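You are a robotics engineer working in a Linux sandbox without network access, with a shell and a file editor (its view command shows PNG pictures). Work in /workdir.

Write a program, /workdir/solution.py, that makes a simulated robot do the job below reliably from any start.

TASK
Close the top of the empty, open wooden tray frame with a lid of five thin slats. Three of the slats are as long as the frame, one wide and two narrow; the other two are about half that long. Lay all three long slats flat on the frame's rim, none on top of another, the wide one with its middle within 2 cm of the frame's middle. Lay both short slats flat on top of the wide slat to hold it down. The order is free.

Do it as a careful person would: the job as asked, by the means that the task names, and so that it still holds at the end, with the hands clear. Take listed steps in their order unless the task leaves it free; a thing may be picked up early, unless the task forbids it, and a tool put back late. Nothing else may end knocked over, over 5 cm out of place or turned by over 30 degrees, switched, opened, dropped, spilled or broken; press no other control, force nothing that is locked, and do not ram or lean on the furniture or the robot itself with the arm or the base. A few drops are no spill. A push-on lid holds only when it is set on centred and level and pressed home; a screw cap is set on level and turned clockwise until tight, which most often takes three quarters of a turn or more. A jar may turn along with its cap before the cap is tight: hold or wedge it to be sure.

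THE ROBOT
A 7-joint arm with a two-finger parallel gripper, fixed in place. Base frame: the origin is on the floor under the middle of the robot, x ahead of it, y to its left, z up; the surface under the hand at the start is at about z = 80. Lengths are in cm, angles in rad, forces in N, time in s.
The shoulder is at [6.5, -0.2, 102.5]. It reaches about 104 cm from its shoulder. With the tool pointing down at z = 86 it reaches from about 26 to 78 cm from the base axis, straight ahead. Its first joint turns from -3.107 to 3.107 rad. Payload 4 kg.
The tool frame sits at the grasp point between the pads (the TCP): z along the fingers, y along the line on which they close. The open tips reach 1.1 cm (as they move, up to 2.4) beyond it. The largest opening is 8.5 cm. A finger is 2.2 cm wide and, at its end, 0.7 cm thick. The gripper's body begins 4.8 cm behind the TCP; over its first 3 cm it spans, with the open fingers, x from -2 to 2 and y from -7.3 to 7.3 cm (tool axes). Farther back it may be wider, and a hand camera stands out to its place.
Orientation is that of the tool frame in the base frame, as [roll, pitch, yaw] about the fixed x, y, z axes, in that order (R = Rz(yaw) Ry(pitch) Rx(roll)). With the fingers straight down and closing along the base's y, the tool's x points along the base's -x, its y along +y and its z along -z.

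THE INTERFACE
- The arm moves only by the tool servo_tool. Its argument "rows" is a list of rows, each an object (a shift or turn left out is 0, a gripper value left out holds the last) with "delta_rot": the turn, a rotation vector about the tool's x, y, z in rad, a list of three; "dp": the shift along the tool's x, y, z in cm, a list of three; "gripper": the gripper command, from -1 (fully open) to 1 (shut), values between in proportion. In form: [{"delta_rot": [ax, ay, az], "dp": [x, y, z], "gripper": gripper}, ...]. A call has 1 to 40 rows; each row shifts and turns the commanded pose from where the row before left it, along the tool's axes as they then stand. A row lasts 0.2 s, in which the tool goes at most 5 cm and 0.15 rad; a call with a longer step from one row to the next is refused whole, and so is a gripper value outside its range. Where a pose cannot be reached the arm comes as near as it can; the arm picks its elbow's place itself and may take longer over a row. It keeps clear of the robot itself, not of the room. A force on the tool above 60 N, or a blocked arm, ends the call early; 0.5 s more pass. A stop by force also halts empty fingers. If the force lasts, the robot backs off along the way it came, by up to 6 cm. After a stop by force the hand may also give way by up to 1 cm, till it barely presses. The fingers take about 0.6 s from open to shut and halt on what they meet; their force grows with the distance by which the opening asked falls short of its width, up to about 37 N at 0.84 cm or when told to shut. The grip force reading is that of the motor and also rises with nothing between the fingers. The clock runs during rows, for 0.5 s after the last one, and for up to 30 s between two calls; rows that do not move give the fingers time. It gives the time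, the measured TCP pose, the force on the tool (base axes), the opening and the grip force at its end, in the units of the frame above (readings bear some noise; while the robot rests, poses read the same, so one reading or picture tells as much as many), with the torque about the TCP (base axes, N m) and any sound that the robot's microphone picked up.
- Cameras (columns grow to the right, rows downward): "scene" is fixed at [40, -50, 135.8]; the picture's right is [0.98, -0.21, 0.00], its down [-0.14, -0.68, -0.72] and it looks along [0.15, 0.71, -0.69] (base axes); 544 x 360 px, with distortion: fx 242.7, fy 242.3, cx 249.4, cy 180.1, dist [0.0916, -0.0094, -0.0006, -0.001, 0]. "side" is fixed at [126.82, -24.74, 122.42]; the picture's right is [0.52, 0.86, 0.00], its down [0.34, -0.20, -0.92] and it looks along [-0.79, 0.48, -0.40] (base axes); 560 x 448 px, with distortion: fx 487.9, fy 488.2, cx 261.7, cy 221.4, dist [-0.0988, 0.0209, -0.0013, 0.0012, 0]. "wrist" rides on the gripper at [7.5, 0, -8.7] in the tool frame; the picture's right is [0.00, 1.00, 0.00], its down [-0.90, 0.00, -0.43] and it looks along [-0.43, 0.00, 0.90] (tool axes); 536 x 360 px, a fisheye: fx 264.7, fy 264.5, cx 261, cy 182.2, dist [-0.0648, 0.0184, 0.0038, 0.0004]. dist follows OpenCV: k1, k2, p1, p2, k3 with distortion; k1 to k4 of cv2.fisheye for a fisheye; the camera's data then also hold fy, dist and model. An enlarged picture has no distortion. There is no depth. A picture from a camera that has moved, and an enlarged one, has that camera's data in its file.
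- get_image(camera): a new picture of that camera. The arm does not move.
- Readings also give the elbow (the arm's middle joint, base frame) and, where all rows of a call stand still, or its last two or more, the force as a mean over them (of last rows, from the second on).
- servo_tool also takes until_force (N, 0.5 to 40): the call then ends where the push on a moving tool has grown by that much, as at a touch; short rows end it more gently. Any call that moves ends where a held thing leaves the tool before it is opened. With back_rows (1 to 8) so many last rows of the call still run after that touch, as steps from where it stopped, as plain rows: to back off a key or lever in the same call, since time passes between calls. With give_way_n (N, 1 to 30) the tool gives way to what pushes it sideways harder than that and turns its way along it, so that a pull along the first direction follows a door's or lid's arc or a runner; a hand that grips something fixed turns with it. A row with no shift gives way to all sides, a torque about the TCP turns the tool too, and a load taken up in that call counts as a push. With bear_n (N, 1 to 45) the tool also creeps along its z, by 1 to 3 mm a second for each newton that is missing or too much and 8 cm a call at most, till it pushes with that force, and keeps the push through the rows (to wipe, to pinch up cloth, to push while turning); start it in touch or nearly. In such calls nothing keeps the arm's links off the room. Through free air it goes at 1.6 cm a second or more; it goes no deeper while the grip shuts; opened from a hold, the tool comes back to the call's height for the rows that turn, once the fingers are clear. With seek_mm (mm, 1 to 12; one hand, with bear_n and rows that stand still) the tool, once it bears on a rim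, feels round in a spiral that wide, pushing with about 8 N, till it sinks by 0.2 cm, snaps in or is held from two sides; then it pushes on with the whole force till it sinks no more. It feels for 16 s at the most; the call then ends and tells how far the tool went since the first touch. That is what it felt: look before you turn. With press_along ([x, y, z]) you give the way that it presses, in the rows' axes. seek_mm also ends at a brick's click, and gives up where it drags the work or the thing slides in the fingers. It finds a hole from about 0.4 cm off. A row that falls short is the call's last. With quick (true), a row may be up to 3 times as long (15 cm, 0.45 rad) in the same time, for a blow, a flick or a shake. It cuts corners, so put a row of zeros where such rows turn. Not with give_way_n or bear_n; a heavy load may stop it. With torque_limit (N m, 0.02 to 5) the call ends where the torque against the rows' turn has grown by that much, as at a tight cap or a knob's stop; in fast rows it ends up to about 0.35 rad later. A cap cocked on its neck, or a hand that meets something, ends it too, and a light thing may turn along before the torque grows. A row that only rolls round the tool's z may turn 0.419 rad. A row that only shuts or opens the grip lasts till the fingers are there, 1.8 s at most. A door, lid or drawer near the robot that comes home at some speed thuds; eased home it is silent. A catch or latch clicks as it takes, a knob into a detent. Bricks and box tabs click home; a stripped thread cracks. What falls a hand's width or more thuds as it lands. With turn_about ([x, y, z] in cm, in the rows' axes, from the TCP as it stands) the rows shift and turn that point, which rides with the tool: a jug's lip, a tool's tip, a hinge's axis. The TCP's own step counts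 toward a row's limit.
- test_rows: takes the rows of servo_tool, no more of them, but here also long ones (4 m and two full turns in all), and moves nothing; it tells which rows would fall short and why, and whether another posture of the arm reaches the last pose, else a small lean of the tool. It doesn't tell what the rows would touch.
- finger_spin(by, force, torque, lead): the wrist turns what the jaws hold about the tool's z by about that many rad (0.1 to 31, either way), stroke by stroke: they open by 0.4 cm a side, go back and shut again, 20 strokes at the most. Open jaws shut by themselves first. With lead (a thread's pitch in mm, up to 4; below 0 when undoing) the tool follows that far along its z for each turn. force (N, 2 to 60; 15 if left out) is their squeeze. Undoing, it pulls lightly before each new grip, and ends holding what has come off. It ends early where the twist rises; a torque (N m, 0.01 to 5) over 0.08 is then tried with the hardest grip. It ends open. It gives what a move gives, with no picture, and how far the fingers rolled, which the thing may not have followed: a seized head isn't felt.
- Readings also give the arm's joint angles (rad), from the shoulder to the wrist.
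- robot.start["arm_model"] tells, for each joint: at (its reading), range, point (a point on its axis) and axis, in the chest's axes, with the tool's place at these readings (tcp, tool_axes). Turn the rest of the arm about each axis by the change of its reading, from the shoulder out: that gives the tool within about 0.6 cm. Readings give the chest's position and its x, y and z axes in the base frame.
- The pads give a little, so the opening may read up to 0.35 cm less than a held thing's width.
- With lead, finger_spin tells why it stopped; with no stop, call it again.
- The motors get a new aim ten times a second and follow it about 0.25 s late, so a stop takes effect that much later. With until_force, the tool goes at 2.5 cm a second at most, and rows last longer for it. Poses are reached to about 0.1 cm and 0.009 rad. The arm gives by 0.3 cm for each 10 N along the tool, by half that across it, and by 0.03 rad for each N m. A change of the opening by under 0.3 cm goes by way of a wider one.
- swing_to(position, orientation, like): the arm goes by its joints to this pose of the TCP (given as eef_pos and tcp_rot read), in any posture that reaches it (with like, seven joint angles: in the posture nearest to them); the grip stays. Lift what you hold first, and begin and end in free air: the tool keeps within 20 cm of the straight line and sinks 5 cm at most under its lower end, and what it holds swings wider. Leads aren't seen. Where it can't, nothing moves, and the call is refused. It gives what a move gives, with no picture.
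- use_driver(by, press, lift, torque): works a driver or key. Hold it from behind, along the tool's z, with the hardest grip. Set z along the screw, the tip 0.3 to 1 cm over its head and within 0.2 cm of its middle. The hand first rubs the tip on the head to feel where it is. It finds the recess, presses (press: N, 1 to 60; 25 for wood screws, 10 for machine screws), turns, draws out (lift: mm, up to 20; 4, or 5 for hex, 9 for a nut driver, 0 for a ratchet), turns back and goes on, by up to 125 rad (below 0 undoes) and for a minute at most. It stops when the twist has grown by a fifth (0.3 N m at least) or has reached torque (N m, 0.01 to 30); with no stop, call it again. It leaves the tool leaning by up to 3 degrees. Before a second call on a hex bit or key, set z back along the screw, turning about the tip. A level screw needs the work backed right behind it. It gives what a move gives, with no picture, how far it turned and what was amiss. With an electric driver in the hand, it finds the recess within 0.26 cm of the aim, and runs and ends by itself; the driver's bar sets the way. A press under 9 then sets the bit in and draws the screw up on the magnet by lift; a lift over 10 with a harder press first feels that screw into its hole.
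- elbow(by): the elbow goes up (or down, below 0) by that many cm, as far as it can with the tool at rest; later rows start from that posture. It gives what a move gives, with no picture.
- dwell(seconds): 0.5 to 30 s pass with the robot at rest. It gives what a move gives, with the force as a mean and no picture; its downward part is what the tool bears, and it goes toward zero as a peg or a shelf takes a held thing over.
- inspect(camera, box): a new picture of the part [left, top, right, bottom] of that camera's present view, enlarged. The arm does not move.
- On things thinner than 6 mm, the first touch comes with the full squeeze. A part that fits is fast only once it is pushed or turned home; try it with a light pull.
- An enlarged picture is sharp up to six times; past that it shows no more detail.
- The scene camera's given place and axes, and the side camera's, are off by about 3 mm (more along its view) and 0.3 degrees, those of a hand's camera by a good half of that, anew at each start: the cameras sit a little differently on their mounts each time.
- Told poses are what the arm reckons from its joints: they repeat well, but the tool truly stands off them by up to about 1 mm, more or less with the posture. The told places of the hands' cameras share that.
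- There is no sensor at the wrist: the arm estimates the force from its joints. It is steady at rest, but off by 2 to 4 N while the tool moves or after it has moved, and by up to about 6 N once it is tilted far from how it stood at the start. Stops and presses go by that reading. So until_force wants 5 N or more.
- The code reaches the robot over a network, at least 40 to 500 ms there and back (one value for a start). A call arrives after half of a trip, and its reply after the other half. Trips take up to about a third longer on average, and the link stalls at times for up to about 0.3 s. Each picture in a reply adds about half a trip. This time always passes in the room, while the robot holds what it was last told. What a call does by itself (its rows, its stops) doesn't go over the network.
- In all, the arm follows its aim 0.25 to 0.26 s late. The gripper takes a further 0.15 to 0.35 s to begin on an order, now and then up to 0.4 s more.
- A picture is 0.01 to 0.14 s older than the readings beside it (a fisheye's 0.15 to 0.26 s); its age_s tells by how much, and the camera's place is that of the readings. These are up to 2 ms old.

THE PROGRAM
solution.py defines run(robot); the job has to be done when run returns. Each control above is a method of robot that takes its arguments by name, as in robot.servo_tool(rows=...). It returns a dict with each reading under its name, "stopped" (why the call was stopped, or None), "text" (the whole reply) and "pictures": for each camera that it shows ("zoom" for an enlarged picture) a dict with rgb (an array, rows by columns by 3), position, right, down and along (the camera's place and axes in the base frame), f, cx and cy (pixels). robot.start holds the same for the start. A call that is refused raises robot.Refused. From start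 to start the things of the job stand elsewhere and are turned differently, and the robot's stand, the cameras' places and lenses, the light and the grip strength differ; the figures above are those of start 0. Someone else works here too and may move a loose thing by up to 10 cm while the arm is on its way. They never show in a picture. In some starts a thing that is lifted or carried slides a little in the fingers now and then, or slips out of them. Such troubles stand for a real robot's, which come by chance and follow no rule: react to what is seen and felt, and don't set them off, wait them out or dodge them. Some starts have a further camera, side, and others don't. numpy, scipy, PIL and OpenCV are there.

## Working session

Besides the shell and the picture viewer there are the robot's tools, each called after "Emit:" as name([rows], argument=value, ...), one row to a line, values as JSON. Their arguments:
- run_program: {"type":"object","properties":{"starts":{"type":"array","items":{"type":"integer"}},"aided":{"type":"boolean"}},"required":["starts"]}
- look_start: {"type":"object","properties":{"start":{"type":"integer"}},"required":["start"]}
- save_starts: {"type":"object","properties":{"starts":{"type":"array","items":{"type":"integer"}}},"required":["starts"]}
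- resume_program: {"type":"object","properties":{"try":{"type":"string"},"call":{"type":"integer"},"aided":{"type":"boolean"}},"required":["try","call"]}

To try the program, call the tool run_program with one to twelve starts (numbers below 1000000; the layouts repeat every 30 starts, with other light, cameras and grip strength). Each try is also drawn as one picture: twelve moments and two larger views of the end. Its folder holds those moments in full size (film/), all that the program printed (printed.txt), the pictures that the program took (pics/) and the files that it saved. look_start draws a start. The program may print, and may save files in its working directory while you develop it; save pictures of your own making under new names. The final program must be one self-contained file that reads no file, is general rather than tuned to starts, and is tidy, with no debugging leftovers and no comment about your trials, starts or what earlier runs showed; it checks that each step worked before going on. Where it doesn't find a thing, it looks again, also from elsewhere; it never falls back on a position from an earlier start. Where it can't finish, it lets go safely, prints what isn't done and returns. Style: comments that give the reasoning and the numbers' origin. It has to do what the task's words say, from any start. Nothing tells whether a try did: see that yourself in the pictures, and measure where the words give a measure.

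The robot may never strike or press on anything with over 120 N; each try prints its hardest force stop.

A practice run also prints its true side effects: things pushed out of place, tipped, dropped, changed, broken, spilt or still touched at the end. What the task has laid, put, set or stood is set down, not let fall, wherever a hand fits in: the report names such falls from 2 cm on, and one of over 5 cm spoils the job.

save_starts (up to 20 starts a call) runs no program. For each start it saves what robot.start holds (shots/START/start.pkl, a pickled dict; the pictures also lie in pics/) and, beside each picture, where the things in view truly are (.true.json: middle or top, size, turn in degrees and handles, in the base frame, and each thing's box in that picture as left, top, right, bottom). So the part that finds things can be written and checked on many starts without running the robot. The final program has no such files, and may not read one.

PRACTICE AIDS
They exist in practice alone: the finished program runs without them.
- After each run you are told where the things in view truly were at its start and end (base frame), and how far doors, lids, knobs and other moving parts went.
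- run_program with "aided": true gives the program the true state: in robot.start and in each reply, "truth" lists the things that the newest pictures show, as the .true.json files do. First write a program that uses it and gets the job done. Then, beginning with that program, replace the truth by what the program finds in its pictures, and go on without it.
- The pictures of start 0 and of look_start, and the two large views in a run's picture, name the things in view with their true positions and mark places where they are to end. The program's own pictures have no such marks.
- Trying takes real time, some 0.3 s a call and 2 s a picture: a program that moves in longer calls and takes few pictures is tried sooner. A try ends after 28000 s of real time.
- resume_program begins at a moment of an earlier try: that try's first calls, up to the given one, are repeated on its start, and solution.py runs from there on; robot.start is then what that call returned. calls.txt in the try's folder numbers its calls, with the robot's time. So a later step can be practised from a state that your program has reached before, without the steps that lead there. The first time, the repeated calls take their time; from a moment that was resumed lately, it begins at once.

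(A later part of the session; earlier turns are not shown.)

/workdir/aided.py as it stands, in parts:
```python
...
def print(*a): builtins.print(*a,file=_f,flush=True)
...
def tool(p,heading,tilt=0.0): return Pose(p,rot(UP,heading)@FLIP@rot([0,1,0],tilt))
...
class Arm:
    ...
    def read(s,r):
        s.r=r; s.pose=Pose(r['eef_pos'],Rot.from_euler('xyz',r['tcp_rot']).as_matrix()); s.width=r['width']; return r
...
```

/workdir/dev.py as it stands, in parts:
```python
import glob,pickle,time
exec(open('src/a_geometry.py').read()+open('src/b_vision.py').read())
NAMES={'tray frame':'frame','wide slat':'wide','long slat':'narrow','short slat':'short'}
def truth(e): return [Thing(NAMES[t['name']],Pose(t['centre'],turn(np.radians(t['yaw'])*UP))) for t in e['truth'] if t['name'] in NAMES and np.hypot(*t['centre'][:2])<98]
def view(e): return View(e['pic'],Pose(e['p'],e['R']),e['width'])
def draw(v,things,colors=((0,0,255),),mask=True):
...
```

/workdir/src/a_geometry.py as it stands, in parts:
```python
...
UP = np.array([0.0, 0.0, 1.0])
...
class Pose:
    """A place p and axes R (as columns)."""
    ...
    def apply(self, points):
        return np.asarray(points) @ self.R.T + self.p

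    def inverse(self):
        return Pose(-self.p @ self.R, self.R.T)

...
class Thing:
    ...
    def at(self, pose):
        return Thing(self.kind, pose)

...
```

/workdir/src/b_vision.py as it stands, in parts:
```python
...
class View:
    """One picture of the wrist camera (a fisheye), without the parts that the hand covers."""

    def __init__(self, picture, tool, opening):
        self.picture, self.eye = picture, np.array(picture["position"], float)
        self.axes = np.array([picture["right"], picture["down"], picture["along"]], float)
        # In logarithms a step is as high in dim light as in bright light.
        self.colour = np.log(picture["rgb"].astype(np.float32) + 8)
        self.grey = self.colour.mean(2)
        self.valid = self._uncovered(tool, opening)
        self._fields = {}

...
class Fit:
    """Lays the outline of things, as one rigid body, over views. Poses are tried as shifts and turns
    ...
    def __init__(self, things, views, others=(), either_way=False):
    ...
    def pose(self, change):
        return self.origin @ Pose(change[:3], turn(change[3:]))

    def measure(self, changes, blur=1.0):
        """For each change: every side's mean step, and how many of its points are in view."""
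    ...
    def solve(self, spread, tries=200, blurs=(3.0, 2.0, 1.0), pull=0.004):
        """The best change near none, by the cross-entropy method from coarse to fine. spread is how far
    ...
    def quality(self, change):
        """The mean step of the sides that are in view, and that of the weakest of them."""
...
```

```bash
cd /workdir; python3 - <<'E'
s=open('src/b_vision.py').read()
s=s.replace("def __init__(self, picture, tool, opening):\n        self.picture, self.eye = picture, np.array(picture[\"position\"], float)","def __init__(self, picture, tool, opening, mount):\n        self.picture, self.tool, self.eye = picture, tool, picture[\"position\"] + tool.R @ mount")
open('src/b_vision.py','w').write(s)
s=open('dev.py').read()
s=s.replace("def view(e): return View(e['pic'],Pose(e['p'],e['R']),e['width'])","""def view(e,m=np.zeros(3)): return View(e['pic'],Pose(e['p'],e['R']),e['width'],m)
def mount(L):
    E=[]
    for e in L:
        if e['tag']!='slat': continue
        v=view(e); aim=v.tool.apply([-1.5,0,15]); t=min(truth(e),key=lambda t:np.linalg.norm(t.pose.p-aim))
        if t.pose.p[2]>80.7 or np.linalg.norm((t.pose.p-aim)[:2])>3: continue
        f=Fit([t],[v]); E.append((t.pose.p-f.pose(f.solve([.3,.3,.3,0,0,.02])).p)@v.tool.R)
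    return np.median(E,0)""")
open('dev.py','w').write(s)
E
cat > t3.py <<'E'
exec(open('dev.py').read())
ims=[]
for d in sorted(glob.glob('runs/007*/log.pkl')):
    L=pickle.load(open(d,'rb'))
    if len(L)<20: continue
    m=mount(L); print(d,m)
    for i,e in enumerate(L):
        if e['tag']=='slat':
            v=view(e); aim=v.tool.apply([-1.5,0,15]); t0=min(truth(e),key=lambda t:np.linalg.norm(t.pose.p-aim))
        if e['tag']=='lifted':
            v=view(e,m); t=min(truth(e),key=lambda t:np.linalg.norm(t.pose.p-v.tool.p)); 
            y=v.tool.R[:,1]; u=np.cross(y,UP)*-1; u/=np.linalg.norm(u); P=Pose(t.pose.p,np.c_[u,np.cross(UP,u),UP]); H=v.tool.inverse()@P; H.p[1]=0
        if e['tag']!='carried' or e['width']<4: continue
        v=view(e,m); T=truth(e); t=min(T,key=lambda t:np.linalg.norm(t.pose.p-v.tool.p)+(9 if t.pose.p[2]<88 else 0))
        tt=[x for x in e['truth'] if np.allclose(x['centre'],t.pose.p)][0]
        g=t.at(v.tool@H)
        f=Fit([g],[v],either_way=True); ch=f.solve([.5,0,.4,0,.05,0],tries=400); P=f.pose(ch)
        asm=[o for o in T if o.kind=='frame']+[o for o in T if 85<o.pose.p[2]<87]
        fa=Fit(asm,[v],[t.at(P)]); ca=fa.solve([.2,.2,0,0,0,.015])
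        print(f'  {i:2d} {t.kind:6s} err',(P.p-t.pose.p)@g.pose.R,'ch',ch[[0,2]],'tilt %.1f vs %d'%(np.degrees(P.slope),tt['tilt']),'q',np.array(f.quality(ch)),np.array(f.quality(ch*0)),'| asm',ca[[0,1]],'%.1f'%np.degrees(ca[5]),np.array(fa.quality(ca)),(fa.measure(ca[None])[1]>=5).sum())
E
python3 t3.py
```

```text
runs/007_start11/log.pkl [ 0.04 -0.01 -0.16]
   6 narrow err [ 0.15 -0.09 -0.47] ch [-0.01 -0.5 ] tilt 1.1 vs 0 q [0.64 0.47] [0.46 0.27] | asm [ 0.   -0.01] -0.2 [0.89 0.86] 4
  12 wide   err [ 0.01 -0.1   1.08] ch [-0.06  1.06] tilt 0.8 vs 0 q [0.78 0.75] [0.61 0.44] | asm [-0.06  0.18] -0.1 [0.67 0.56] 2
  17 narrow err [ 0.43 -0.12 -0.39] ch [ 0.35 -0.55] tilt 8.6 vs 9 q [0.74 0.72] [0.63 0.57] | asm [-0.19  0.18] 0.3 [0.55 0.3 ] 5
  22 short  err [ 0.17 -0.08  0.17] ch [0.04 0.11] tilt 2.1 vs 0 q [0.55 0.32] [0.54 0.25] | asm [-0.07  0.16] 0.0 [ 0.54 -0.49] 8
  26 short  err [-0.05  0.02  0.46] ch [-0.07  0.49] tilt 2.5 vs 0 q [0.42 0.19] [0.36 0.27] | asm [0.25 0.09] 0.1 [0.59 0.53] 4
runs/007_start13/log.pkl [-0.33 -0.02  0.11]
   6 narrow err [-0.02  0.06 -0.02] ch [-0.05 -0.26] tilt 1.7 vs 2 q [0.77 0.73] [0.62 0.5 ] | asm [0.1  0.11] 0.2 [0.9  0.88] 4
  13 wide   err [-0.13  0.04  1.39] ch [-0.09  1.16] tilt 0.8 vs 2 q [0.77 0.71] [0.68 0.39] | asm [ 0.01 -0.06] -0.2 [0.74 0.72] 2
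  19 narrow err [ 0.16 -0.02 -0.23] ch [ 0.25 -0.21] tilt 8.0 vs 8 q [0.66 0.54] [0.52 0.11] | asm [-0.03 -0.03] 0.5 [0.63 0.39] 5
  24 short  err [0.05 0.06 0.48] ch [0.09 0.45] tilt 2.4 vs 0 q [0.55 0.37] [0.39 0.21] | asm [ 0.15 -0.03] -0.1 [0.78 0.75] 4
  32 short  err [-0.1  -0.   -0.12] ch [-0.15 -0.1 ] tilt 1.6 vs 0 q [0.5  0.21] [0.29 0.12] | asm [0.06 0.04] 0.7 [ 0.46 -0.67] 9
runs/007_start16/log.pkl [ 0.15 -0.11 -0.03]
   6 narrow err [ 0.04 -0.01 -0.15] ch [ 0.04 -0.16] tilt 1.0 vs 0 q [0.78 0.67] [0.67 0.6 ] | asm [-0.06  0.08] -0.8 [0.88 0.83] 4
  10 wide   err [ 0.01  0.05 -0.32] ch [ 0.  -0.3] tilt 0.2 vs 0 q [0.84 0.75] [0.68 0.6 ] | asm [-0.    0.02] 0.5 [0.78 0.64] 4
  15 narrow err [ 0.   -0.07 -0.39] ch [-0.03 -0.39] tilt 8.0 vs 8 q [0.84 0.78] [0.6  0.47] | asm [-0.05  0.19] 0.1 [0.39 0.05] 5
  20 short  err [-0.04  0.03 -0.11] ch [-0.12 -0.08] tilt 0.5 vs 0 q [0.73 0.55] [0.6  0.39] | asm [0.07 0.02] 0.1 [ 0.43 -0.8 ] 6
  24 short  err [-0.08 -0.02 -0.24] ch [-0.09 -0.24] tilt 0.2 vs 0 q [0.67 0.54] [0.56 0.42] | asm [0.2  0.08] -0.3 [ 0.43 -0.63] 10
runs/007_start2/log.pkl [ 0.13 -0.11 -0.09]
   6 narrow err [-0.03  0.04 -0.26] ch [-0.04 -0.25] tilt 0.1 vs 0 q [0.76 0.65] [0.66 0.53] | asm [0.   0.12] 0.1 [0.9  0.85] 4
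  13 wide   err [-0.04  0.15  1.03] ch [-0.15  1.05] tilt 0.6 vs 0 q [0.86 0.84] [0.57 0.15] | asm [-0.08  0.07] -0.1 [0.83 0.8 ] 2
  21 narrow err [-0.1   0.04 -0.33] ch [-0.04 -0.29] tilt 8.0 vs 8 q [0.67 0.38] [0.62 0.37] | asm [-0.02  0.15] 0.4 [ 0.46 -0.35] 5
  26 short  err [-0.05  0.09  0.07] ch [0.07 0.09] tilt 0.2 vs 0 q [0.53 0.32] [0.51 0.31] | asm [-0.05  0.11] -0.2 [ 0.66 -0.18] 7
  30 short  err [-0.01 -0.12 -0.17] ch [-0.02 -0.79] tilt 3.3 vs 0 q [0.54 0.38] [0.27 0.15] | asm [-0.04  0.05] -0.4 [ 0.53 -0.22] 10
runs/007_start24/log.pkl [-0.1   0.26 -0.09]
   9 narrow err [-0.15  0.07 -0.12] ch [-0.19 -0.09] tilt 2.0 vs 2 q [0.45 0.41] [0.42 0.26] | asm [0. 0.] 0.0 [0.88 0.82] 4
  13 wide   err [ 0.04  0.03 -0.09] ch [ 0.03 -0.19] tilt 0.2 vs 0 q [0.7  0.53] [0.6  0.29] | asm [ 0.06 -0.03] 0.3 [0.76 0.64] 4
  18 narrow err [-0.02  0.05 -0.29] ch [-0.03 -0.65] tilt 8.2 vs 9 q [0.68 0.65] [0.19 0.14] | asm [ 0.07 -0.01] -0.2 [0.58 0.47] 5
  23 short  err [0.08 0.08 0.26] ch [0.08 0.29] tilt 2.0 vs 0 q [0.47 0.19] [0.47 0.19] | asm [ 0.04 -0.05] -0.1 [ 0.49 -0.15] 6
  27 short  err [ 0.02  0.02 -0.14] ch [ 0.11 -0.1 ] tilt 2.9 vs 0 q [0.54 0.29] [0.48 0.22] | asm [ 0.01 -0.06] 0.2 [0.78 0.7 ] 4
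runs/007_start27/log.pkl [-0.35  0.24 -0.21]
   6 narrow err [-0.15  0.05 -0.51] ch [ 0.09 -0.45] tilt 2.2 vs 0 q [0.61 0.36] [0.46 0.2 ] | asm [0.19 0.01] 0.1 [0.9  0.87] 4
  10 wide   err [-0.29  0.04  0.44] ch [-0.13  0.1 ] tilt 2.4 vs 4 q [0.75 0.7 ] [0.67 0.49] | asm [0.14 0.11] -0.0 [0.65 0.47] 3
  15 narrow err [ 0.29 -0.05 -0.39] ch [ 0.44 -0.43] tilt 8.2 vs 8 q [0.56 0.44] [0.45 0.17] | asm [0.18 0.14] -0.2 [ 0.44 -0.04] 5
  20 short  err [-0.1   0.05 -0.05] ch [-0.04 -0.11] tilt 0.7 vs 0 q [0.48 0.37] [0.46 0.27] | asm [0.14 0.06] -0.5 [0.73 0.65] 4
  24 short  err [-0.17 -0.03  0.11] ch [-0.16  0.14] tilt 1.3 vs 0 q [0.57 0.16] [0.29 0.18] | asm [0.14 0.07] -0.0 [ 0.6  -0.78] 9
runs/007_start4/log.pkl [-0.18  0.09  0.  ]
   6 narrow err [ 0.08 -0.02 -0.03] ch [0.1 0.1] tilt 6.2 vs 6 q [0.66 0.59] [0.47 0.11] | asm [0.04 0.09] 0.1 [0.89 0.84] 4
  13 wide   err [-0.09 -0.07  1.28] ch [-0.1   1.09] tilt 0.2 vs 3 q [0.77 0.68] [0.64 0.42] | asm [-0.01 -0.05] -0.4 [0.8  0.79] 2
  18 narrow err [0.33 0.01 0.04] ch [0.33 0.05] tilt 8.4 vs 8 q [0.64 0.62] [0.54 0.32] | asm [-0.04 -0.02] -0.4 [0.85 0.64] 5
  30 short  err [0.05 0.03 0.16] ch [ 0.   -0.04] tilt 0.0 vs 0 q [0.54 0.24] [0.53 0.23] | asm [-0.03 -0.02] -0.3 [0.81 0.79] 4
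  34 short  err [ 0.    0.   -0.04] ch [-0.   -0.44] tilt 1.9 vs 0 q [0.53 0.35] [0.38 0.27] | asm [-0.02  0.09] 0.1 [ 0.7 -0.2] 9
runs/007_start5/log.pkl [-0.08  0.13  0.02]
   6 narrow err [ 0.14  0.01 -0.03] ch [ 0.12 -0.  ] tilt 0.7 vs 0 q [0.67 0.52] [0.53 0.3 ] | asm [ 0.06 -0.03] 0.1 [0.89 0.85] 4
  12 wide   err [ 0.1  -0.02  0.16] ch [0.06 0.12] tilt 0.9 vs 0 q [0.84 0.77] [0.82 0.73] | asm [0.06 0.  ] -0.0 [0.84 0.78] 4
  17 narrow err [ 0.12  0.06 -0.25] ch [ 0.22 -0.29] tilt 8.0 vs 8 q [0.58 0.45] [0.3  0.11] | asm [ 0.05 -0.09] 0.5 [0.49 0.07] 5
  25 short  err [ 0.09  0.   -0.02] ch [ 0.15 -0.  ] tilt 1.4 vs 0 q [0.5  0.26] [0.34 0.12] | asm [ 0.01 -0.02] 0.0 [ 0.45 -0.31] 6
  29 short  err [ 0.12  0.02 -0.14] ch [ 0.12 -0.12] tilt 1.9 vs 0 q [0.56 0.24] [0.43 0.22] | asm [-0.01  0.04] -0.1 [ 0.54 -0.44] 11
runs/007_start8/log.pkl [-0.04  0.07  0.05]
   6 narrow err [ 0.06 -0.05 -0.08] ch [ 0.1  -0.11] tilt 5.5 vs 6 q [0.67 0.59] [0.31 0.21] | asm [0.05 0.01] -0.3 [0.9  0.84] 4
  10 wide   err [ 0.02 -0.01  0.05] ch [-0.01  0.02] tilt 0.1 vs 0 q [0.78 0.58] [0.77 0.56] | asm [-0.    0.05] 0.4 [0.81 0.6 ] 4
  16 narrow err [0.19 0.05 0.25] ch [0.07 0.13] tilt 8.3 vs 8 q [0.58 0.3 ] [0.42 0.19] | asm [0.06 0.07] 0.3 [0.71 0.58] 5
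  21 short  err [-0.07 -0.03 -0.21] ch [-0.09 -0.22] tilt 2.6 vs 0 q [0.52 0.25] [0.45 0.29] | asm [0.02 0.12] 0.4 [0.8  0.69] 4
```

```bash
cd /workdir && ls && cat src/a_geometry.py && cat src/b_vision.py
```

```text
aided.py
dev.py
feat.py
gaps.py
mont.py
pics
probe1.py
runs
sheet.py
shots
show.py
solution.py
src
start0
t1.py
t2.py
t3.py
v
import itertools

import cv2
import numpy as np
from scipy.spatial.transform import Rotation

# Lengths are in cm, angles in rad, forces in N.
UP = np.array([0.0, 0.0, 1.0])
X, Y = np.array([1.0, 0.0, 0.0]), np.array([0.0, 1.0, 0.0])
THICK = 1.2  # every board, the frame's walls included
SIZES = {"frame": (23.6, 15.0, 4.6), "wide": (23.6, 6.0, THICK),
         "narrow": (23.6, 4.6, THICK), "short": (12.6, 4.6, THICK)}


# ---------------------------------------------------------------- geometry

def turn(vector):
    return Rotation.from_rotvec(vector).as_matrix()


def wrap(angle):
    return (angle + np.pi) % (2 * np.pi) - np.pi


def bearing(vector):
    return np.arctan2(vector[1], vector[0])


class Pose:
    """A place p and axes R (as columns)."""

    def __init__(self, p=(0, 0, 0), R=np.eye(3)):
        self.p, self.R = np.array(p, float), np.array(R, float)

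    def __matmul__(self, other):
        return Pose(self.apply(other.p), self.R @ other.R)

    def apply(self, points):
        return np.asarray(points) @ self.R.T + self.p

    def inverse(self):
        return Pose(-self.p @ self.R, self.R.T)

    def shifted(self, by):
        return Pose(self.p + by, self.R)

    @property
    def slope(self):
        """The angle between its z axis and the vertical line."""
        return np.arccos(min(1.0, abs(self.R[2, 2])))


HALF_TURN = Pose(R=turn(np.pi * UP))
DOWN = np.diag([1.0, -1.0, -1.0])  # the tool's axes with the fingers down and the camera toward +x


class Thing:
    """A slat or the frame: x runs along it, z out of its top, and the pose is that of its middle."""

    def __init__(self, kind, pose):
        self.kind, self.pose, self.half = kind, pose, np.array(SIZES[kind]) / 2

    def at(self, pose):
        return Thing(self.kind, pose)

    def boxes(self):
        """Its solid parts, as (middle, half size) in its own axes."""
        if self.kind != "frame":
            return [(np.zeros(3), self.half)]
        a, b, c = self.half
        t = THICK / 2
        return [(s * np.array(middle), np.array(half)) for s in (1, -1)
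                for middle, half in (((0, b - t, 0), (a, t, c)), ((a - t, 0, 0), (t, b, c)))]

    def distance(self, points):
        """The distance of points from it; below 0 inside."""
        local = self.pose.inverse().apply(points)
        gaps = [np.abs(local - middle) - half for middle, half in self.boxes()]
        return np.min([np.linalg.norm(np.maximum(g, 0), axis=-1) + np.minimum(g.max(-1), 0)
                       for g in gaps], axis=0)

    def hides(self, points, eye, margin):
        """Which of the points it hides from the eye, or nearly (slab test on the lines of sight)."""
        inverse = self.pose.inverse()
        start = inverse.apply(points)
        way = inverse.apply(eye) - start + 1e-9
        # The test begins a little above each point, so that neighbours of equal height hide nothing.
        begin = 0.4 / np.maximum(np.abs(way[:, 2]), 1.0)
        hidden = np.zeros(len(points), bool)
        for middle, half in self.boxes():
            half = half + [margin, margin, 0]
            a, b = (middle - half - start) / way, (middle + half - start) / way
            hidden |= np.maximum(np.minimum(a, b).max(1), begin) < np.maximum(a, b).min(1)
        return hidden

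    def outline(self, spacing=0.4):
        """The edges of its top, as (points, direction); the wood is on the left, seen from above."""
        a, b, c = self.half
        loops = [[(a, b), (-a, b), (-a, -b), (a, -b)]]
        if self.kind == "frame":
            a, b = a - THICK, b - THICK
            loops.append([(a, b), (a, -b), (-a, -b), (-a, b)])
        edges = []
        for loop in loops:
            corners = self.pose.apply([(x, y, c) for x, y in loop])
            for p, q in zip(corners, np.roll(corners, -1, axis=0)):
                length = np.linalg.norm(q - p)
                along = np.linspace(0.3, length - 0.3, round(length / spacing))
                edges.append((p + np.outer(along, q - p) / length, (q - p) / length))
        return edges

    def skin(self):
        """Points on its faces, at most 1.2 cm apart, for clearance checks."""
        axes = [np.linspace(-h, h, int(np.ceil(2 * h / THICK - 1e-6)) + 1) for h in self.half]
        return self.pose.apply(np.stack(np.meshgrid(*axes), -1).reshape(-1, 3))


def clearance(points, things):
    return min((thing.distance(points).min() for thing in things), default=np.inf)


def tip_reach(opening):
    """How far the fingertips stand beyond the TCP: the pads swing on 5.71 cm links, from 1.1 cm
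    when open to 2.4 cm when shut."""
    return min(2.42, np.sqrt(5.71 ** 2 - (opening / 2 - 0.49) ** 2) - 3.22)


def finger_sections(opening):
    """One finger from its tip up, as (half width along x, inner y, outer y, z) in the tool frame.
    The pad is 0.7 thick, with its backing 1.35; the knuckle bulges out 4.3 cm above the tip."""
    y, z = opening / 2, tip_reach(opening)
    return np.array([(1.1, y, y + 0.7, z), (1.1, y, y + 1.35, z - 0.6), (1.1, y, y + 1.5, z - 3.3),
                     (1.5, y, y + 3.2, z - 4.3), (2.0, y * 0.4, 7.2, -7.5)])


def hand_points(opening):
    """Points on the fingers, the palm and what stands out from it (the camera), in the tool frame."""
    points = []
    sections = finger_sections(opening)
    for low, high in zip(sections, sections[1:]):
        for x, inner, outer, z in np.linspace(low, high, int(np.ceil((low[3] - high[3]) / 0.8)) + 1):
            points += itertools.product((-x, 0, x), (-outer, -inner, inner, outer), [z])
    points += itertools.product((-2, 2), (-2, 0, 2), [-4.8])
    points += itertools.product((-5.6, -3.8, 6.3, 8, 9.7), (-1.5, 1.5), (-8, -11))
    return np.array(points)


# ---------------------------------------------------------------- vision
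# The slats have nearly the bench's colour, but their tops are brighter than what lies just beside
# them, along straight lines of known length. So things are found by laying their outlines over the
# brightness gradient of the wrist camera's pictures.

class View:
    """One picture of the wrist camera (a fisheye), without the parts that the hand covers."""

    def __init__(self, picture, tool, opening, mount):
        self.picture, self.tool, self.eye = picture, tool, picture["position"] + tool.R @ mount
        self.axes = np.array([picture["right"], picture["down"], picture["along"]], float)
        # In logarithms a step is as high in dim light as in bright light.
        self.colour = np.log(picture["rgb"].astype(np.float32) + 8)
        self.grey = self.colour.mean(2)
        self.valid = self._uncovered(tool, opening)
        self._fields = {}

    def project(self, points):
        local = (points - self.eye) @ self.axes.T
        radius = np.hypot(local[..., 0], local[..., 1]) + 1e-9
        angle = np.minimum(np.arctan2(radius, local[..., 2]), 1.5)
        k, a2 = self.picture["dist"], angle ** 2
        scale = angle * (1 + a2 * (k[0] + a2 * (k[1] + a2 * (k[2] + a2 * k[3])))) / radius
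        focal = np.array([self.picture["f"], self.picture["fy"]])
        return local[..., :2] * scale[..., None] * focal + [self.picture["cx"], self.picture["cy"]]

    def _uncovered(self, tool, opening):
        mask = np.zeros(self.grey.shape, np.uint8)
        centre = round(self.picture["cx"]), round(self.picture["cy"])
        cv2.circle(mask, centre, round(self.picture["f"]), 1, -1)  # the lens shows about 1 rad around
        sections = finger_sections(opening)
        parts = [[(i * x, side * y, z) for x, inner, outer, z in pair for i in (1, -1) for y in (inner, outer)]
                 for pair in zip(sections, sections[1:]) for side in (1, -1)]
        parts.append(list(itertools.product((-1, 1), (-2, 0, 2), (-4.8, -7.5))))
        for part in parts:
            corners = self.project(tool.apply(part)).round().astype(np.int32)
            cv2.fillConvexPoly(mask, cv2.convexHull(corners), 0)
        return cv2.erode(mask, np.ones((9, 9), np.uint8), borderValue=0).astype(np.float32)

    def sample(self, image, points):
        """The image's values at an array of rows by columns of 3D points."""
        return cv2.remap(image, self.project(points).astype(np.float32), None, cv2.INTER_LINEAR)

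    def field(self, blur):
        if blur not in self._fields:
            self._fields[blur] = np.dstack([*soft_gradient(self.grey, self.valid, blur), self.valid])
        return self._fields[blur]

    def steps(self, points, directions, blur):
        """For edge points: how clearly the picture is brighter to their left (-1 to 1), and whether
        they are in view."""
        pixels = self.project(points)
        along = self.project(points + 0.1 * directions) - pixels
        along /= np.linalg.norm(along, axis=-1, keepdims=True) + 1e-9
        found = cv2.remap(self.field(blur), pixels.astype(np.float32), None, cv2.INTER_LINEAR)
        return found[..., 0] * along[..., 1] - found[..., 1] * along[..., 0], found[..., 2]

    def plan(self, image, centre, radius, cell):
        """The image as a map of the level plane through centre (x along the columns), and its points."""
        ticks = np.arange(-radius, radius, cell)
        x, y = np.meshgrid(ticks, ticks)
        points = centre + np.dstack([x, y, 0 * x])
        return self.sample(image, points), points


def soft_gradient(grey, valid, blur):
    """The gradient, levelling off at 1 where it is well above the picture's usual mottling."""
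    smooth = cv2.GaussianBlur(grey, (0, 0), blur)
    gx, gy = cv2.Sobel(smooth, cv2.CV_32F, 1, 0), cv2.Sobel(smooth, cv2.CV_32F, 0, 1)
    size = np.hypot(gx, gy)
    usual = np.median(size[valid > 0.99]) if (valid > 0.99).any() else 1.0
    scale = (valid > 0.99) / np.hypot(size, 2 * usual + 1e-6)
    return (gx * scale).astype(np.float32), (gy * scale).astype(np.float32)


class Fit:
    """Lays the outline of things, as one rigid body, over views. Poses are tried as shifts and turns
    (six numbers) in the axes of the first thing. Edges that other things hide don't count."""

    def __init__(self, things, views, others=(), either_way=False):
        self.origin, self.views, self.either_way = things[0].pose, views, either_way
        edges = [(thing, *edge) for thing in things for edge in thing.outline()]
        points = np.vstack([p for _, p, _ in edges])
        self.points = self.origin.inverse().apply(points)
        self.directions = np.vstack([np.tile(d, (len(p), 1)) for _, p, d in edges]) @ self.origin.R
        side = np.concatenate([np.full(len(p), i) for i, (_, p, _) in enumerate(edges)])
        self.sides = (side[:, None] == np.arange(len(edges))).astype(np.float32)
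        self.unhidden = []
        for view in views:
            hidden = np.zeros(len(points), bool)
            for thing in (*things, *others):
                own = np.concatenate([np.full(len(p), owner is thing) for owner, p, _ in edges])
                hidden |= thing.hides(points, view.eye, 0.2) & ~own
            self.unhidden.append(~hidden)

    def pose(self, change):
        return self.origin @ Pose(change[:3], turn(change[3:]))

    def measure(self, changes, blur=1.0):
        """For each change: every side's mean step, and how many of its points are in view."""
        axes = (self.origin.R @ turn(changes[:, 3:])).transpose(0, 2, 1)
        points = self.points @ axes + self.origin.apply(changes[:, None, :3])
        directions = self.directions @ axes
        total, count = 0, 0
        for view, unhidden in zip(self.views, self.unhidden):
            step, seen = view.steps(points, directions, blur)
            step = (step * unhidden).astype(np.float32)
            if self.either_way:
                step = np.abs(cv2.blur(step, (7, 1)))
            total, count = total + step @ self.sides, count + (seen * unhidden) @ self.sides
        # A side that is hardly in view counts as middling, neither for a pose nor against it.
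        return (total + 2 * 0.3) / (count + 2), count

    def score(self, changes, blur=1.0):
        # The root of a side's length as its weight leaves the short ends a fair say.
        weights = np.sqrt(self.sides.T @ np.mean(self.unhidden, axis=0))
        return self.measure(changes, blur)[0] @ weights / (weights.sum() + 1e-9)

    def solve(self, spread, tries=200, blurs=(3.0, 2.0, 1.0), pull=0.004):
        """The best change near none, by the cross-entropy method from coarse to fine. spread is how far
        each of the six numbers may be off; pull keeps those that the views leave open where they are."""
        spread = np.array(spread, float)
        free = spread > 0
        rng = np.random.default_rng(0)
        mean, cover = np.zeros(free.sum()), np.eye(free.sum())
        for blur in np.repeat(blurs, 4):
            draws = rng.multivariate_normal(mean, cover, tries)
            draws[0], draws[1] = mean, 0
            changes = np.zeros((tries, 6))
            changes[:, free] = draws * spread[free]
            order = np.argsort(pull * (draws ** 2).sum(1) - self.score(changes, blur))[:max(12, tries // 16)]
            mean = draws[order[:4]].mean(0)
            cover = 0.2 * cover + 0.8 * (draws[order] - mean).T @ (draws[order] - mean) / len(order)
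        return changes[order[0]]

    def quality(self, change):
        """The mean step of the sides that are in view, and that of the weakest of them."""
        means, counts = (a[0] for a in self.measure(change[None]))
        shown = counts >= 5
        if shown.sum() < 2:
            return 0.0, 0.0
        return np.average(means[shown], weights=np.sqrt(counts[shown])), means[shown].min()


def flat_matches(view, things, centre, radius, count):
    """Where, within radius of centre, the outline of level things would fit the view best: poses of
    the first one, at the height that it has."""
    cell = 0.3
    origin = things[0].pose
    top = max(thing.pose.p[2] + thing.half[2] for thing in things)
    edges = [edge for thing in things for edge in thing.outline(cell)]
    points = np.vstack([p for p, _ in edges]) - origin.p
    inward = np.vstack([np.tile(np.cross(UP, d) / np.sqrt(len(p)), (len(p), 1)) for p, d in edges])
    size = int(np.linalg.norm(points[:, :2], axis=1).max() / cell) + 2
    maps, places = view.plan(np.dstack([view.grey, view.valid]), np.array([*centre[:2], top]),
                             radius + size * cell, cell)
    gradient = soft_gradient(maps[..., 0], maps[..., 1], 1.0)
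    best, best_angle = np.full(maps.shape[:2], -np.inf), np.zeros(maps.shape[:2])
    for angle in np.radians(np.arange(0, 180 if len(things) == 1 else 360, 2.5)):
        R = turn(angle * UP)
        columns, rows = ((points @ R.T)[:, :2] / cell + size).round().astype(int).T
        response = 0
        for axis in (0, 1):
            kernel = np.zeros((2 * size + 1, 2 * size + 1), np.float32)
            np.add.at(kernel, (rows, columns), inward @ R[axis])
            response = response + cv2.filter2D(gradient[axis], -1, kernel, borderType=cv2.BORDER_CONSTANT)
        best_angle[response > best] = angle
        best = np.maximum(best, response)
    peaks = (best == cv2.dilate(best, np.ones((7, 7)))) & (best > 0)
    peaks &= np.linalg.norm(places[..., :2] - centre[:2], axis=-1) < radius
    order = np.argsort(-best[peaks])[:count]
    return [Pose([*place[:2], origin.p[2]], turn(angle * UP) @ origin.R)
            for place, angle in zip(places[peaks][order], best_angle[peaks][order])]
```

```bash
cd /workdir && cat aided.py && cat dev.py
```

```text
import numpy as np, pickle, itertools
from scipy.spatial.transform import Rotation as Rot
import builtins
_f=open('trace.txt','w')
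def print(*a): builtins.print(*a,file=_f,flush=True)
UP=np.array([0,0,1.0]); TABLE=80.0
SIZES={'frame':(23.6,15.0,4.6),'wide':(23.6,6.0,1.2),'narrow':(23.6,4.6,1.2),'short':(12.6,4.6,1.2)}
NAMES={'tray frame':'frame','wide slat':'wide','long slat':'narrow','short slat':'short'}
REACH=71.8; FLIP=np.diag([1.0,-1,-1])
def rot(axis,a): return Rot.from_rotvec(np.asarray(axis,float)*a).as_matrix()
def wrap(a): return (a+np.pi)%(2*np.pi)-np.pi
def tip(w): return np.sqrt(5.71**2-(w/2-0.49)**2)-3.22
class Pose:
    def __init__(s,p,R): s.p=np.asarray(p,float); s.R=np.asarray(R,float)
    def __matmul__(s,o): return Pose(s.p+s.R@o.p,s.R@o.R)
    def inv(s): return Pose(-s.R.T@s.p,s.R.T)
    def of(s,q): return np.asarray(q)@s.R.T+s.p
    def shifted(s,d): return Pose(s.p+d,s.R)
def tool(p,heading,tilt=0.0): return Pose(p,rot(UP,heading)@FLIP@rot([0,1,0],tilt))
HALF=Pose([0,0,0],rot(UP,np.pi))
class Arm:
    def __init__(s,robot):
        s.robot=robot; s.read(robot.start); s.shoulder=np.array([6.0,0,102.5]); s.cmd=s.pose
    def read(s,r):
        s.r=r; s.pose=Pose(r['eef_pos'],Rot.from_euler('xyz',r['tcp_rot']).as_matrix()); s.width=r['width']; return r
    def az(s,p): return np.arctan2(p[1]-s.shoulder[1],p[0]-s.shoulder[0])
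    def stretch(s,T): return np.linalg.norm(T.p-31*T.R[:,2]-s.shoulder)
    def split(s,T):
        z=T.R[:,2]; ax=np.cross(-UP,z); n=np.linalg.norm(ax); lean=ax/n*np.arctan2(n,-z[2]) if n>1e-9 else ax
        x=rot(lean,-1)@T.R[:,0]; az=s.az(T.p)
        return np.r_[np.hypot(*(T.p-s.shoulder)[:2]),az,T.p[2],wrap(np.arctan2(x[1],x[0])-az),(rot(UP,-az)@lean)[:2]]
    def join(s,k):
        Z=rot(UP,k[1]); return Pose([*(s.shoulder+Z@[k[0],0,0])[:2],k[2]],Z@rot([k[4],k[5],0],1)@rot(UP,k[3])@FLIP)
    def ok(s,T): return 26<s.stretch(T)<REACH and abs(s.split(T)[3])<2.5
    def drawn_in(s,T):
        k=s.split(T)
        while s.stretch(s.join(k))>REACH and k[0]>30: k[0]-=0.2
        return s.join(k)
    def move(s,*goals,width=None,step=4.0,touch=None,rest=0,tag=''):
        poses=[s.cmd]
        for T in goals:
            a,b=s.split(poses[-1]),s.split(T)
            fine=[s.join(a+(b-a)*f) for f in np.linspace(0,1,9)]
            d=max(np.linalg.norm(q.p-p.p) for p,q in zip(fine,fine[1:]))*8
            an=max(Rot.from_matrix(p.R.T@q.R).magnitude() for p,q in zip(fine,fine[1:]))*8
            n=int(max(1,np.ceil(d/step),np.ceil(an/0.13)))
            poses+=[s.join(a+(b-a)*(i+1)/n) for i in range(n)]
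        poses+=[poses[-1]]*rest
        rows=[]
        for p,q in zip(poses,poses[1:]):
            D=p.inv()@q; row={'dp':D.p.tolist(),'delta_rot':Rot.from_matrix(D.R).as_rotvec().tolist()}
            if width is not None: row['gripper']=float(np.clip(1-width/4.25,-1,1))
            rows.append(row)
        for i in range(0,len(rows),40):
            s.read(s.robot.servo_tool(rows=rows[i:i+40],**({'until_force':touch} if touch else {})))
            if s.r['stopped']: break
        T=poses[-1]
        if s.r['stopped'] or np.linalg.norm(s.pose.p-T.p)>0.5: s.cmd=s.pose
        else: s.cmd=Pose(T.p+0.3*(s.pose.p-T.p),rot(Rot.from_matrix(s.pose.R@T.R.T).as_rotvec(),0.3)@T.R)
        print(f"{tag:8s} t={s.r['time_s']:.0f} err",np.round(s.pose.p-T.p,2),np.round(Rot.from_matrix(s.pose.R@T.R.T).as_rotvec(),3),'w',s.width,s.r['finger_force'],'F',s.r['wrist_force'],'q',np.round(s.r['joint angles'],1),(s.r['stopped'] or '')[:90], [l for l in s.r['text'].split('\n') if ':' not in l or 'reach' in l or 'sound' in l or 'hear' in l])
        return s.r['stopped']
    def grip(s,w): s.move(s.pose,width=w,rest=2,tag='grip')
class Job:
    def __init__(s,robot): s.robot=robot; s.arm=Arm(robot); s.log=[]
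    def look(s,tag):
        r=s.robot.get_image(camera='wrist')
        s.log.append(dict(tag=tag,pic=r['pictures']['wrist'],truth=r['truth'],p=s.arm.pose.p,R=s.arm.pose.R,width=s.arm.width))
        s.see(r['truth'])
    def see(s,truth):
        for t in truth:
            if t['name'] not in NAMES: continue
            k=NAMES[t['name']]; T=Pose(t['centre'],rot(UP,np.radians(t['yaw'])))
            same=[o for o in s.things if o['kind']==k]
            if len(same)<(2 if k in('narrow','short') else 1) and s.first: s.things.append(dict(kind=k,T=T,tilt=t['tilt'])); continue
            o=min(same,key=lambda o:np.linalg.norm(o['T'].p-T.p))
            d=np.linalg.norm(o['T'].p-T.p)
            if d>0.3 or t['tilt']>1: print('   TRUTH MOVED',k,np.round(o['T'].p,1),'->',t)
            if T.R[:,0]@o['T'].R[:,0]<0: T=T@HALF
            o['T']=T; o['tilt']=t['tilt']
    def view(s,T,tag,high=15):
        a=s.arm; best=None
        for S in (T,T@HALF):
            h=np.arctan2(S.R[1,0],S.R[0,0])
            if abs(wrap(h-a.az(T.p)))>1.6: continue
            for lean in np.radians(np.arange(0,50,5)):
                az=a.az(T.p); R=rot([np.sin(az),-np.cos(az),0],lean)@tool(T.p,h).R
                V=Pose(T.p+R@[1.5,0,-high],R)
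                if a.ok(V): best=V; break
        a.move(a.drawn_in(Pose([*a.pose.p[:2],max(a.pose.p[2],93)],a.pose.R)),best,width=8.5,rest=1,tag='view')
        s.look(tag)
    def grips(s,o):
        L,W,H=SIZES[o['kind']]; out=[]
        for flip,t,off in itertools.product((0,1),range(0,41,10),(3.5,1.5,0,-3,-6,-8) if L>20 else (0,-2,2)):
            t=np.radians(t); G=tool([0,0,0],0,t); G.p=np.array([off,0,-H/2+0.2+1.1*np.sin(t)])-tip(W)*G.R[:,2]
            if flip: G=HALF@G
            T=o['T']@G
            if s.arm.ok(T) and s.arm.ok(T.shifted(-3*T.R[:,2])):
                out.append((4*t+0.2*abs(off-(3.5 if L>20 else 0))+0.3*abs(s.arm.split(T)[3]),G))
        return [g for c,g in sorted(out,key=lambda x:x[0])]
    def lay_pose(s,kind,G,slot,roll0):
        L,W,H=SIZES[kind]; F=s.frame['T']@s.side; out=[]
        for flip,r in itertools.product((0,1),range(roll0,25,2)):
            r=np.radians(r); piv=np.array([0,max(-W/2,-7.5-slot[1]),-H/2])
            S=F@Pose(slot,np.eye(3))@Pose(piv,rot([1,0,0],r))@Pose(-piv,np.eye(3))
            if flip: S=S@HALF
            T=S@G
            if s.arm.ok(T.shifted(2.5*UP)): out.append((6*r+0.3*abs(s.arm.split(T)[3]),T,r))
        return min(out,key=lambda x:x[0])[1:] if out else (None,None)
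    def shove(s,o,d,dist,floor):
        a=s.arm; L,W,H=SIZES[o['kind']]; az=a.az(o['T'].p); h=np.arctan2(d[1],d[0]); sg=1
        if abs(wrap(h-az))>np.pi/2: h+=np.pi; sg=-1
        for t in np.radians(range(0,55,5)):
            T=tool([0,0,0],h,t)
            low=0.3+(2.2*np.sin(t) if sg>0 else 0)
            corner=o['T'].p-d*(W/2+(max(0,H-low)*np.tan(t) if sg<0 else 0)); corner[2]=floor+low
            T.p=corner-T.R@[1.1*sg,0,tip(7.5)]
            B=T.shifted(-d*0.9)
            if a.ok(B.shifted(2.5*UP)) and a.ok(T.shifted(d*dist+2.5*UP)): break
        print('shove tilt',np.degrees(t),'dist',dist)
        a.move(a.drawn_in(B.shifted(7*UP)),B.shifted(2.5*UP),width=7.5,tag='shove0')
        a.move(B,step=0.5,touch=8,tag='shove1')
        a.move(T.shifted(d*dist),step=0.3 if dist<3 else 0.6,touch=10,tag='shove2')
        E=a.pose.shifted(-0.5*d); a.move(E,a.drawn_in(E.shifted(3*UP)),a.drawn_in(E.shifted(8*UP)),step=2,tag='shove3')
        o['T']=o['T'].shifted(d*dist)
    def lay(s,o,slot,roll0=0):
        a=s.arm; L,W,H=SIZES[o['kind']]
        for attempt in range(6):
            while True:
                was=o['T'].p.copy(); s.view(o['T'],'slat')
                if np.linalg.norm(was-o['T'].p)<1.5: break
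            print('SLAT',o['kind'],o['T'].p,o['tilt'])
            if o['tilt']>3: print('TILTED; give up'); return False
            gs=[G for G in s.grips(o) if s.lay_pose(o['kind'],G,slot,roll0)[0] is not None]
            if not gs:
                d=o['T'].R[:,1]*np.sign(o['T'].R[:,1]@(a.shoulder-o['T'].p)); s.shove(o,d,10,TABLE); continue
            G=gs[0]; T=o['T']@G; print('grip',G.p,np.degrees(np.arccos(-G.R[2,2])))
            a.move(a.drawn_in(T.shifted(-8*T.R[:,2])),T.shifted(-3*T.R[:,2]),width=W+1.8,tag='hover')
            a.move(T,step=0.5,touch=8,tag='down')
            a.grip(0)
            if abs(a.width-W)>0.5: print('MISSED'); a.grip(W+1.8); continue
            G=o['T'].inv()@a.pose
            U=a.drawn_in(a.pose.shifted(9*UP))
            st=a.move(a.pose.shifted(-3*T.R[:,2]),U,step=2,rest=1,tag='lift')
            o['T']=a.pose@G.inv(); s.look('lifted')
            if abs(a.width-W)>0.5: print('LOST'); s.look('lost'); continue
            P,r=s.lay_pose(o['kind'],G,slot,roll0); print('roll',np.degrees(r))
            a.move(a.drawn_in(P.shifted(4.5*UP)),step=3,rest=1,tag='carry')
            o['T']=a.pose@G.inv(); s.look('carried')
            if abs(a.width-W)>0.5: print('LOST'); s.look('lost'); continue
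            P,r=s.lay_pose(o['kind'],G,slot,roll0)
            a.move(P.shifted(2.5*UP),P.shifted(1.5*UP),step=2,tag='near')
            a.move(P.shifted(-0.3*UP),step=0.2,touch=7,tag='touch')
            a.grip(W+0.5)
            a.move(a.pose.shifted(2.5*UP),a.drawn_in(a.pose.shifted(6*UP)),step=1.5,tag='rise')
            o['T']=P@G.inv(); s.view(s.frame['T'].shifted(3*UP),'lid')
            print('LAID',o['kind'],np.round((s.frame['T']@s.side).inv().of(o['T'].p),2),'want',slot,'tilt',o['tilt'])
            return True
    def close_gap(s,o,y):
        F=s.frame['T']@s.side; dist=y-F.inv().of(o['T'].p)[1]
        s.shove(o,F.R[:,1],dist,TABLE+4.6); s.view(s.frame['T'].shifted(3*UP),'lid')
        print('PUSHED',o['kind'],np.round((s.frame['T']@s.side).inv().of(o['T'].p),2),'want',y)
    def run(s):
        a=s.arm; s.things=[]; s.first=True; s.see(s.robot.start['truth']); s.first=False
        for i,az in enumerate((1.2,0.45,-0.3)):
            T=a.join([46,az,122,0,0,-0.35])
            if i==0: a.read(s.robot.swing_to(position=T.p.tolist(),orientation=Rot.from_matrix(T.R).as_euler('xyz').tolist(),like=[az,0,0,1.5,0,1.2,0])); a.cmd=a.pose
            a.move(T,rest=1,tag='survey'); s.look('survey')
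        by=lambda k:sorted([o for o in s.things if o['kind']==k],key=lambda o:np.linalg.norm(o['T'].p[:2]))
        s.frame=by('frame')[0]; F=s.frame['T']
        s.view(F.shifted(3*UP),'frame'); F=s.frame['T']
        s.side=Pose([0,0,0],np.eye(3)) if F.R[:,1]@(F.p-a.shoulder)>0 else HALF
        n1,n2=by('narrow'); w=by('wide')[0]; s1,s2=by('short')
        if not s.lay(n1,[0,5.3,2.9]): return
        if not s.lay(w,[0,-1.9,2.9]): return
        s.close_gap(w,0)
        if not s.lay(n2,[0,-6.5,2.9],8): return
        s.close_gap(n2,-5.3)
        if not s.lay(s1,[6.5,0,4.1]): return
        if not s.lay(s2,[-6.5,0,4.1]): return
def run(robot):
    j=Job(robot)
    try: j.run()
    finally: pickle.dump(j.log,open('log.pkl','wb'))
import glob,pickle,time
exec(open('src/a_geometry.py').read()+open('src/b_vision.py').read())
NAMES={'tray frame':'frame','wide slat':'wide','long slat':'narrow','short slat':'short'}
def truth(e): return [Thing(NAMES[t['name']],Pose(t['centre'],turn(np.radians(t['yaw'])*UP))) for t in e['truth'] if t['name'] in NAMES and np.hypot(*t['centre'][:2])<98]
def view(e,m=np.zeros(3)): return View(e['pic'],Pose(e['p'],e['R']),e['width'],m)
def mount(L):
    E=[]
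    for e in L:
        if e['tag']!='slat': continue
        v=view(e); aim=v.tool.apply([-1.5,0,15]); t=min(truth(e),key=lambda t:np.linalg.norm(t.pose.p-aim))
        if t.pose.p[2]>80.7 or np.linalg.norm((t.pose.p-aim)[:2])>3: continue
        f=Fit([t],[v]); E.append((t.pose.p-f.pose(f.solve([.3,.3,.3,0,0,.02])).p)@v.tool.R)
    return np.median(E,0)
def draw(v,things,colors=((0,0,255),),mask=True):
    im=v.picture['rgb'][:,:,::-1].copy()
    if mask:
        c,_=cv2.findContours((v.valid>0.5).astype(np.uint8),cv2.RETR_LIST,cv2.CHAIN_APPROX_NONE); cv2.drawContours(im,c,-1,(255,200,0),1)
    for i,t in enumerate(things):
        for p,_ in t.outline(0.8):
            for q in v.project(p): cv2.circle(im,tuple(np.round(q).astype(int).tolist()),1,colors[i%len(colors)],-1)
    return im
def sheet(ims,name='v/sheet.png',cols=3):
    ims=list(ims)
    while len(ims)%cols: ims.append(ims[0]*0)
    cv2.imwrite(name,np.vstack([np.hstack(ims[i:i+cols]) for i in range(0,len(ims),cols)]))
def off(a,b):
    D=b.inverse()@a; return np.r_[D.p,np.degrees(wrap(2*bearing(D.R[:,0]))/2)]
np.set_printoptions(precision=2,suppress=True,linewidth=200)
```

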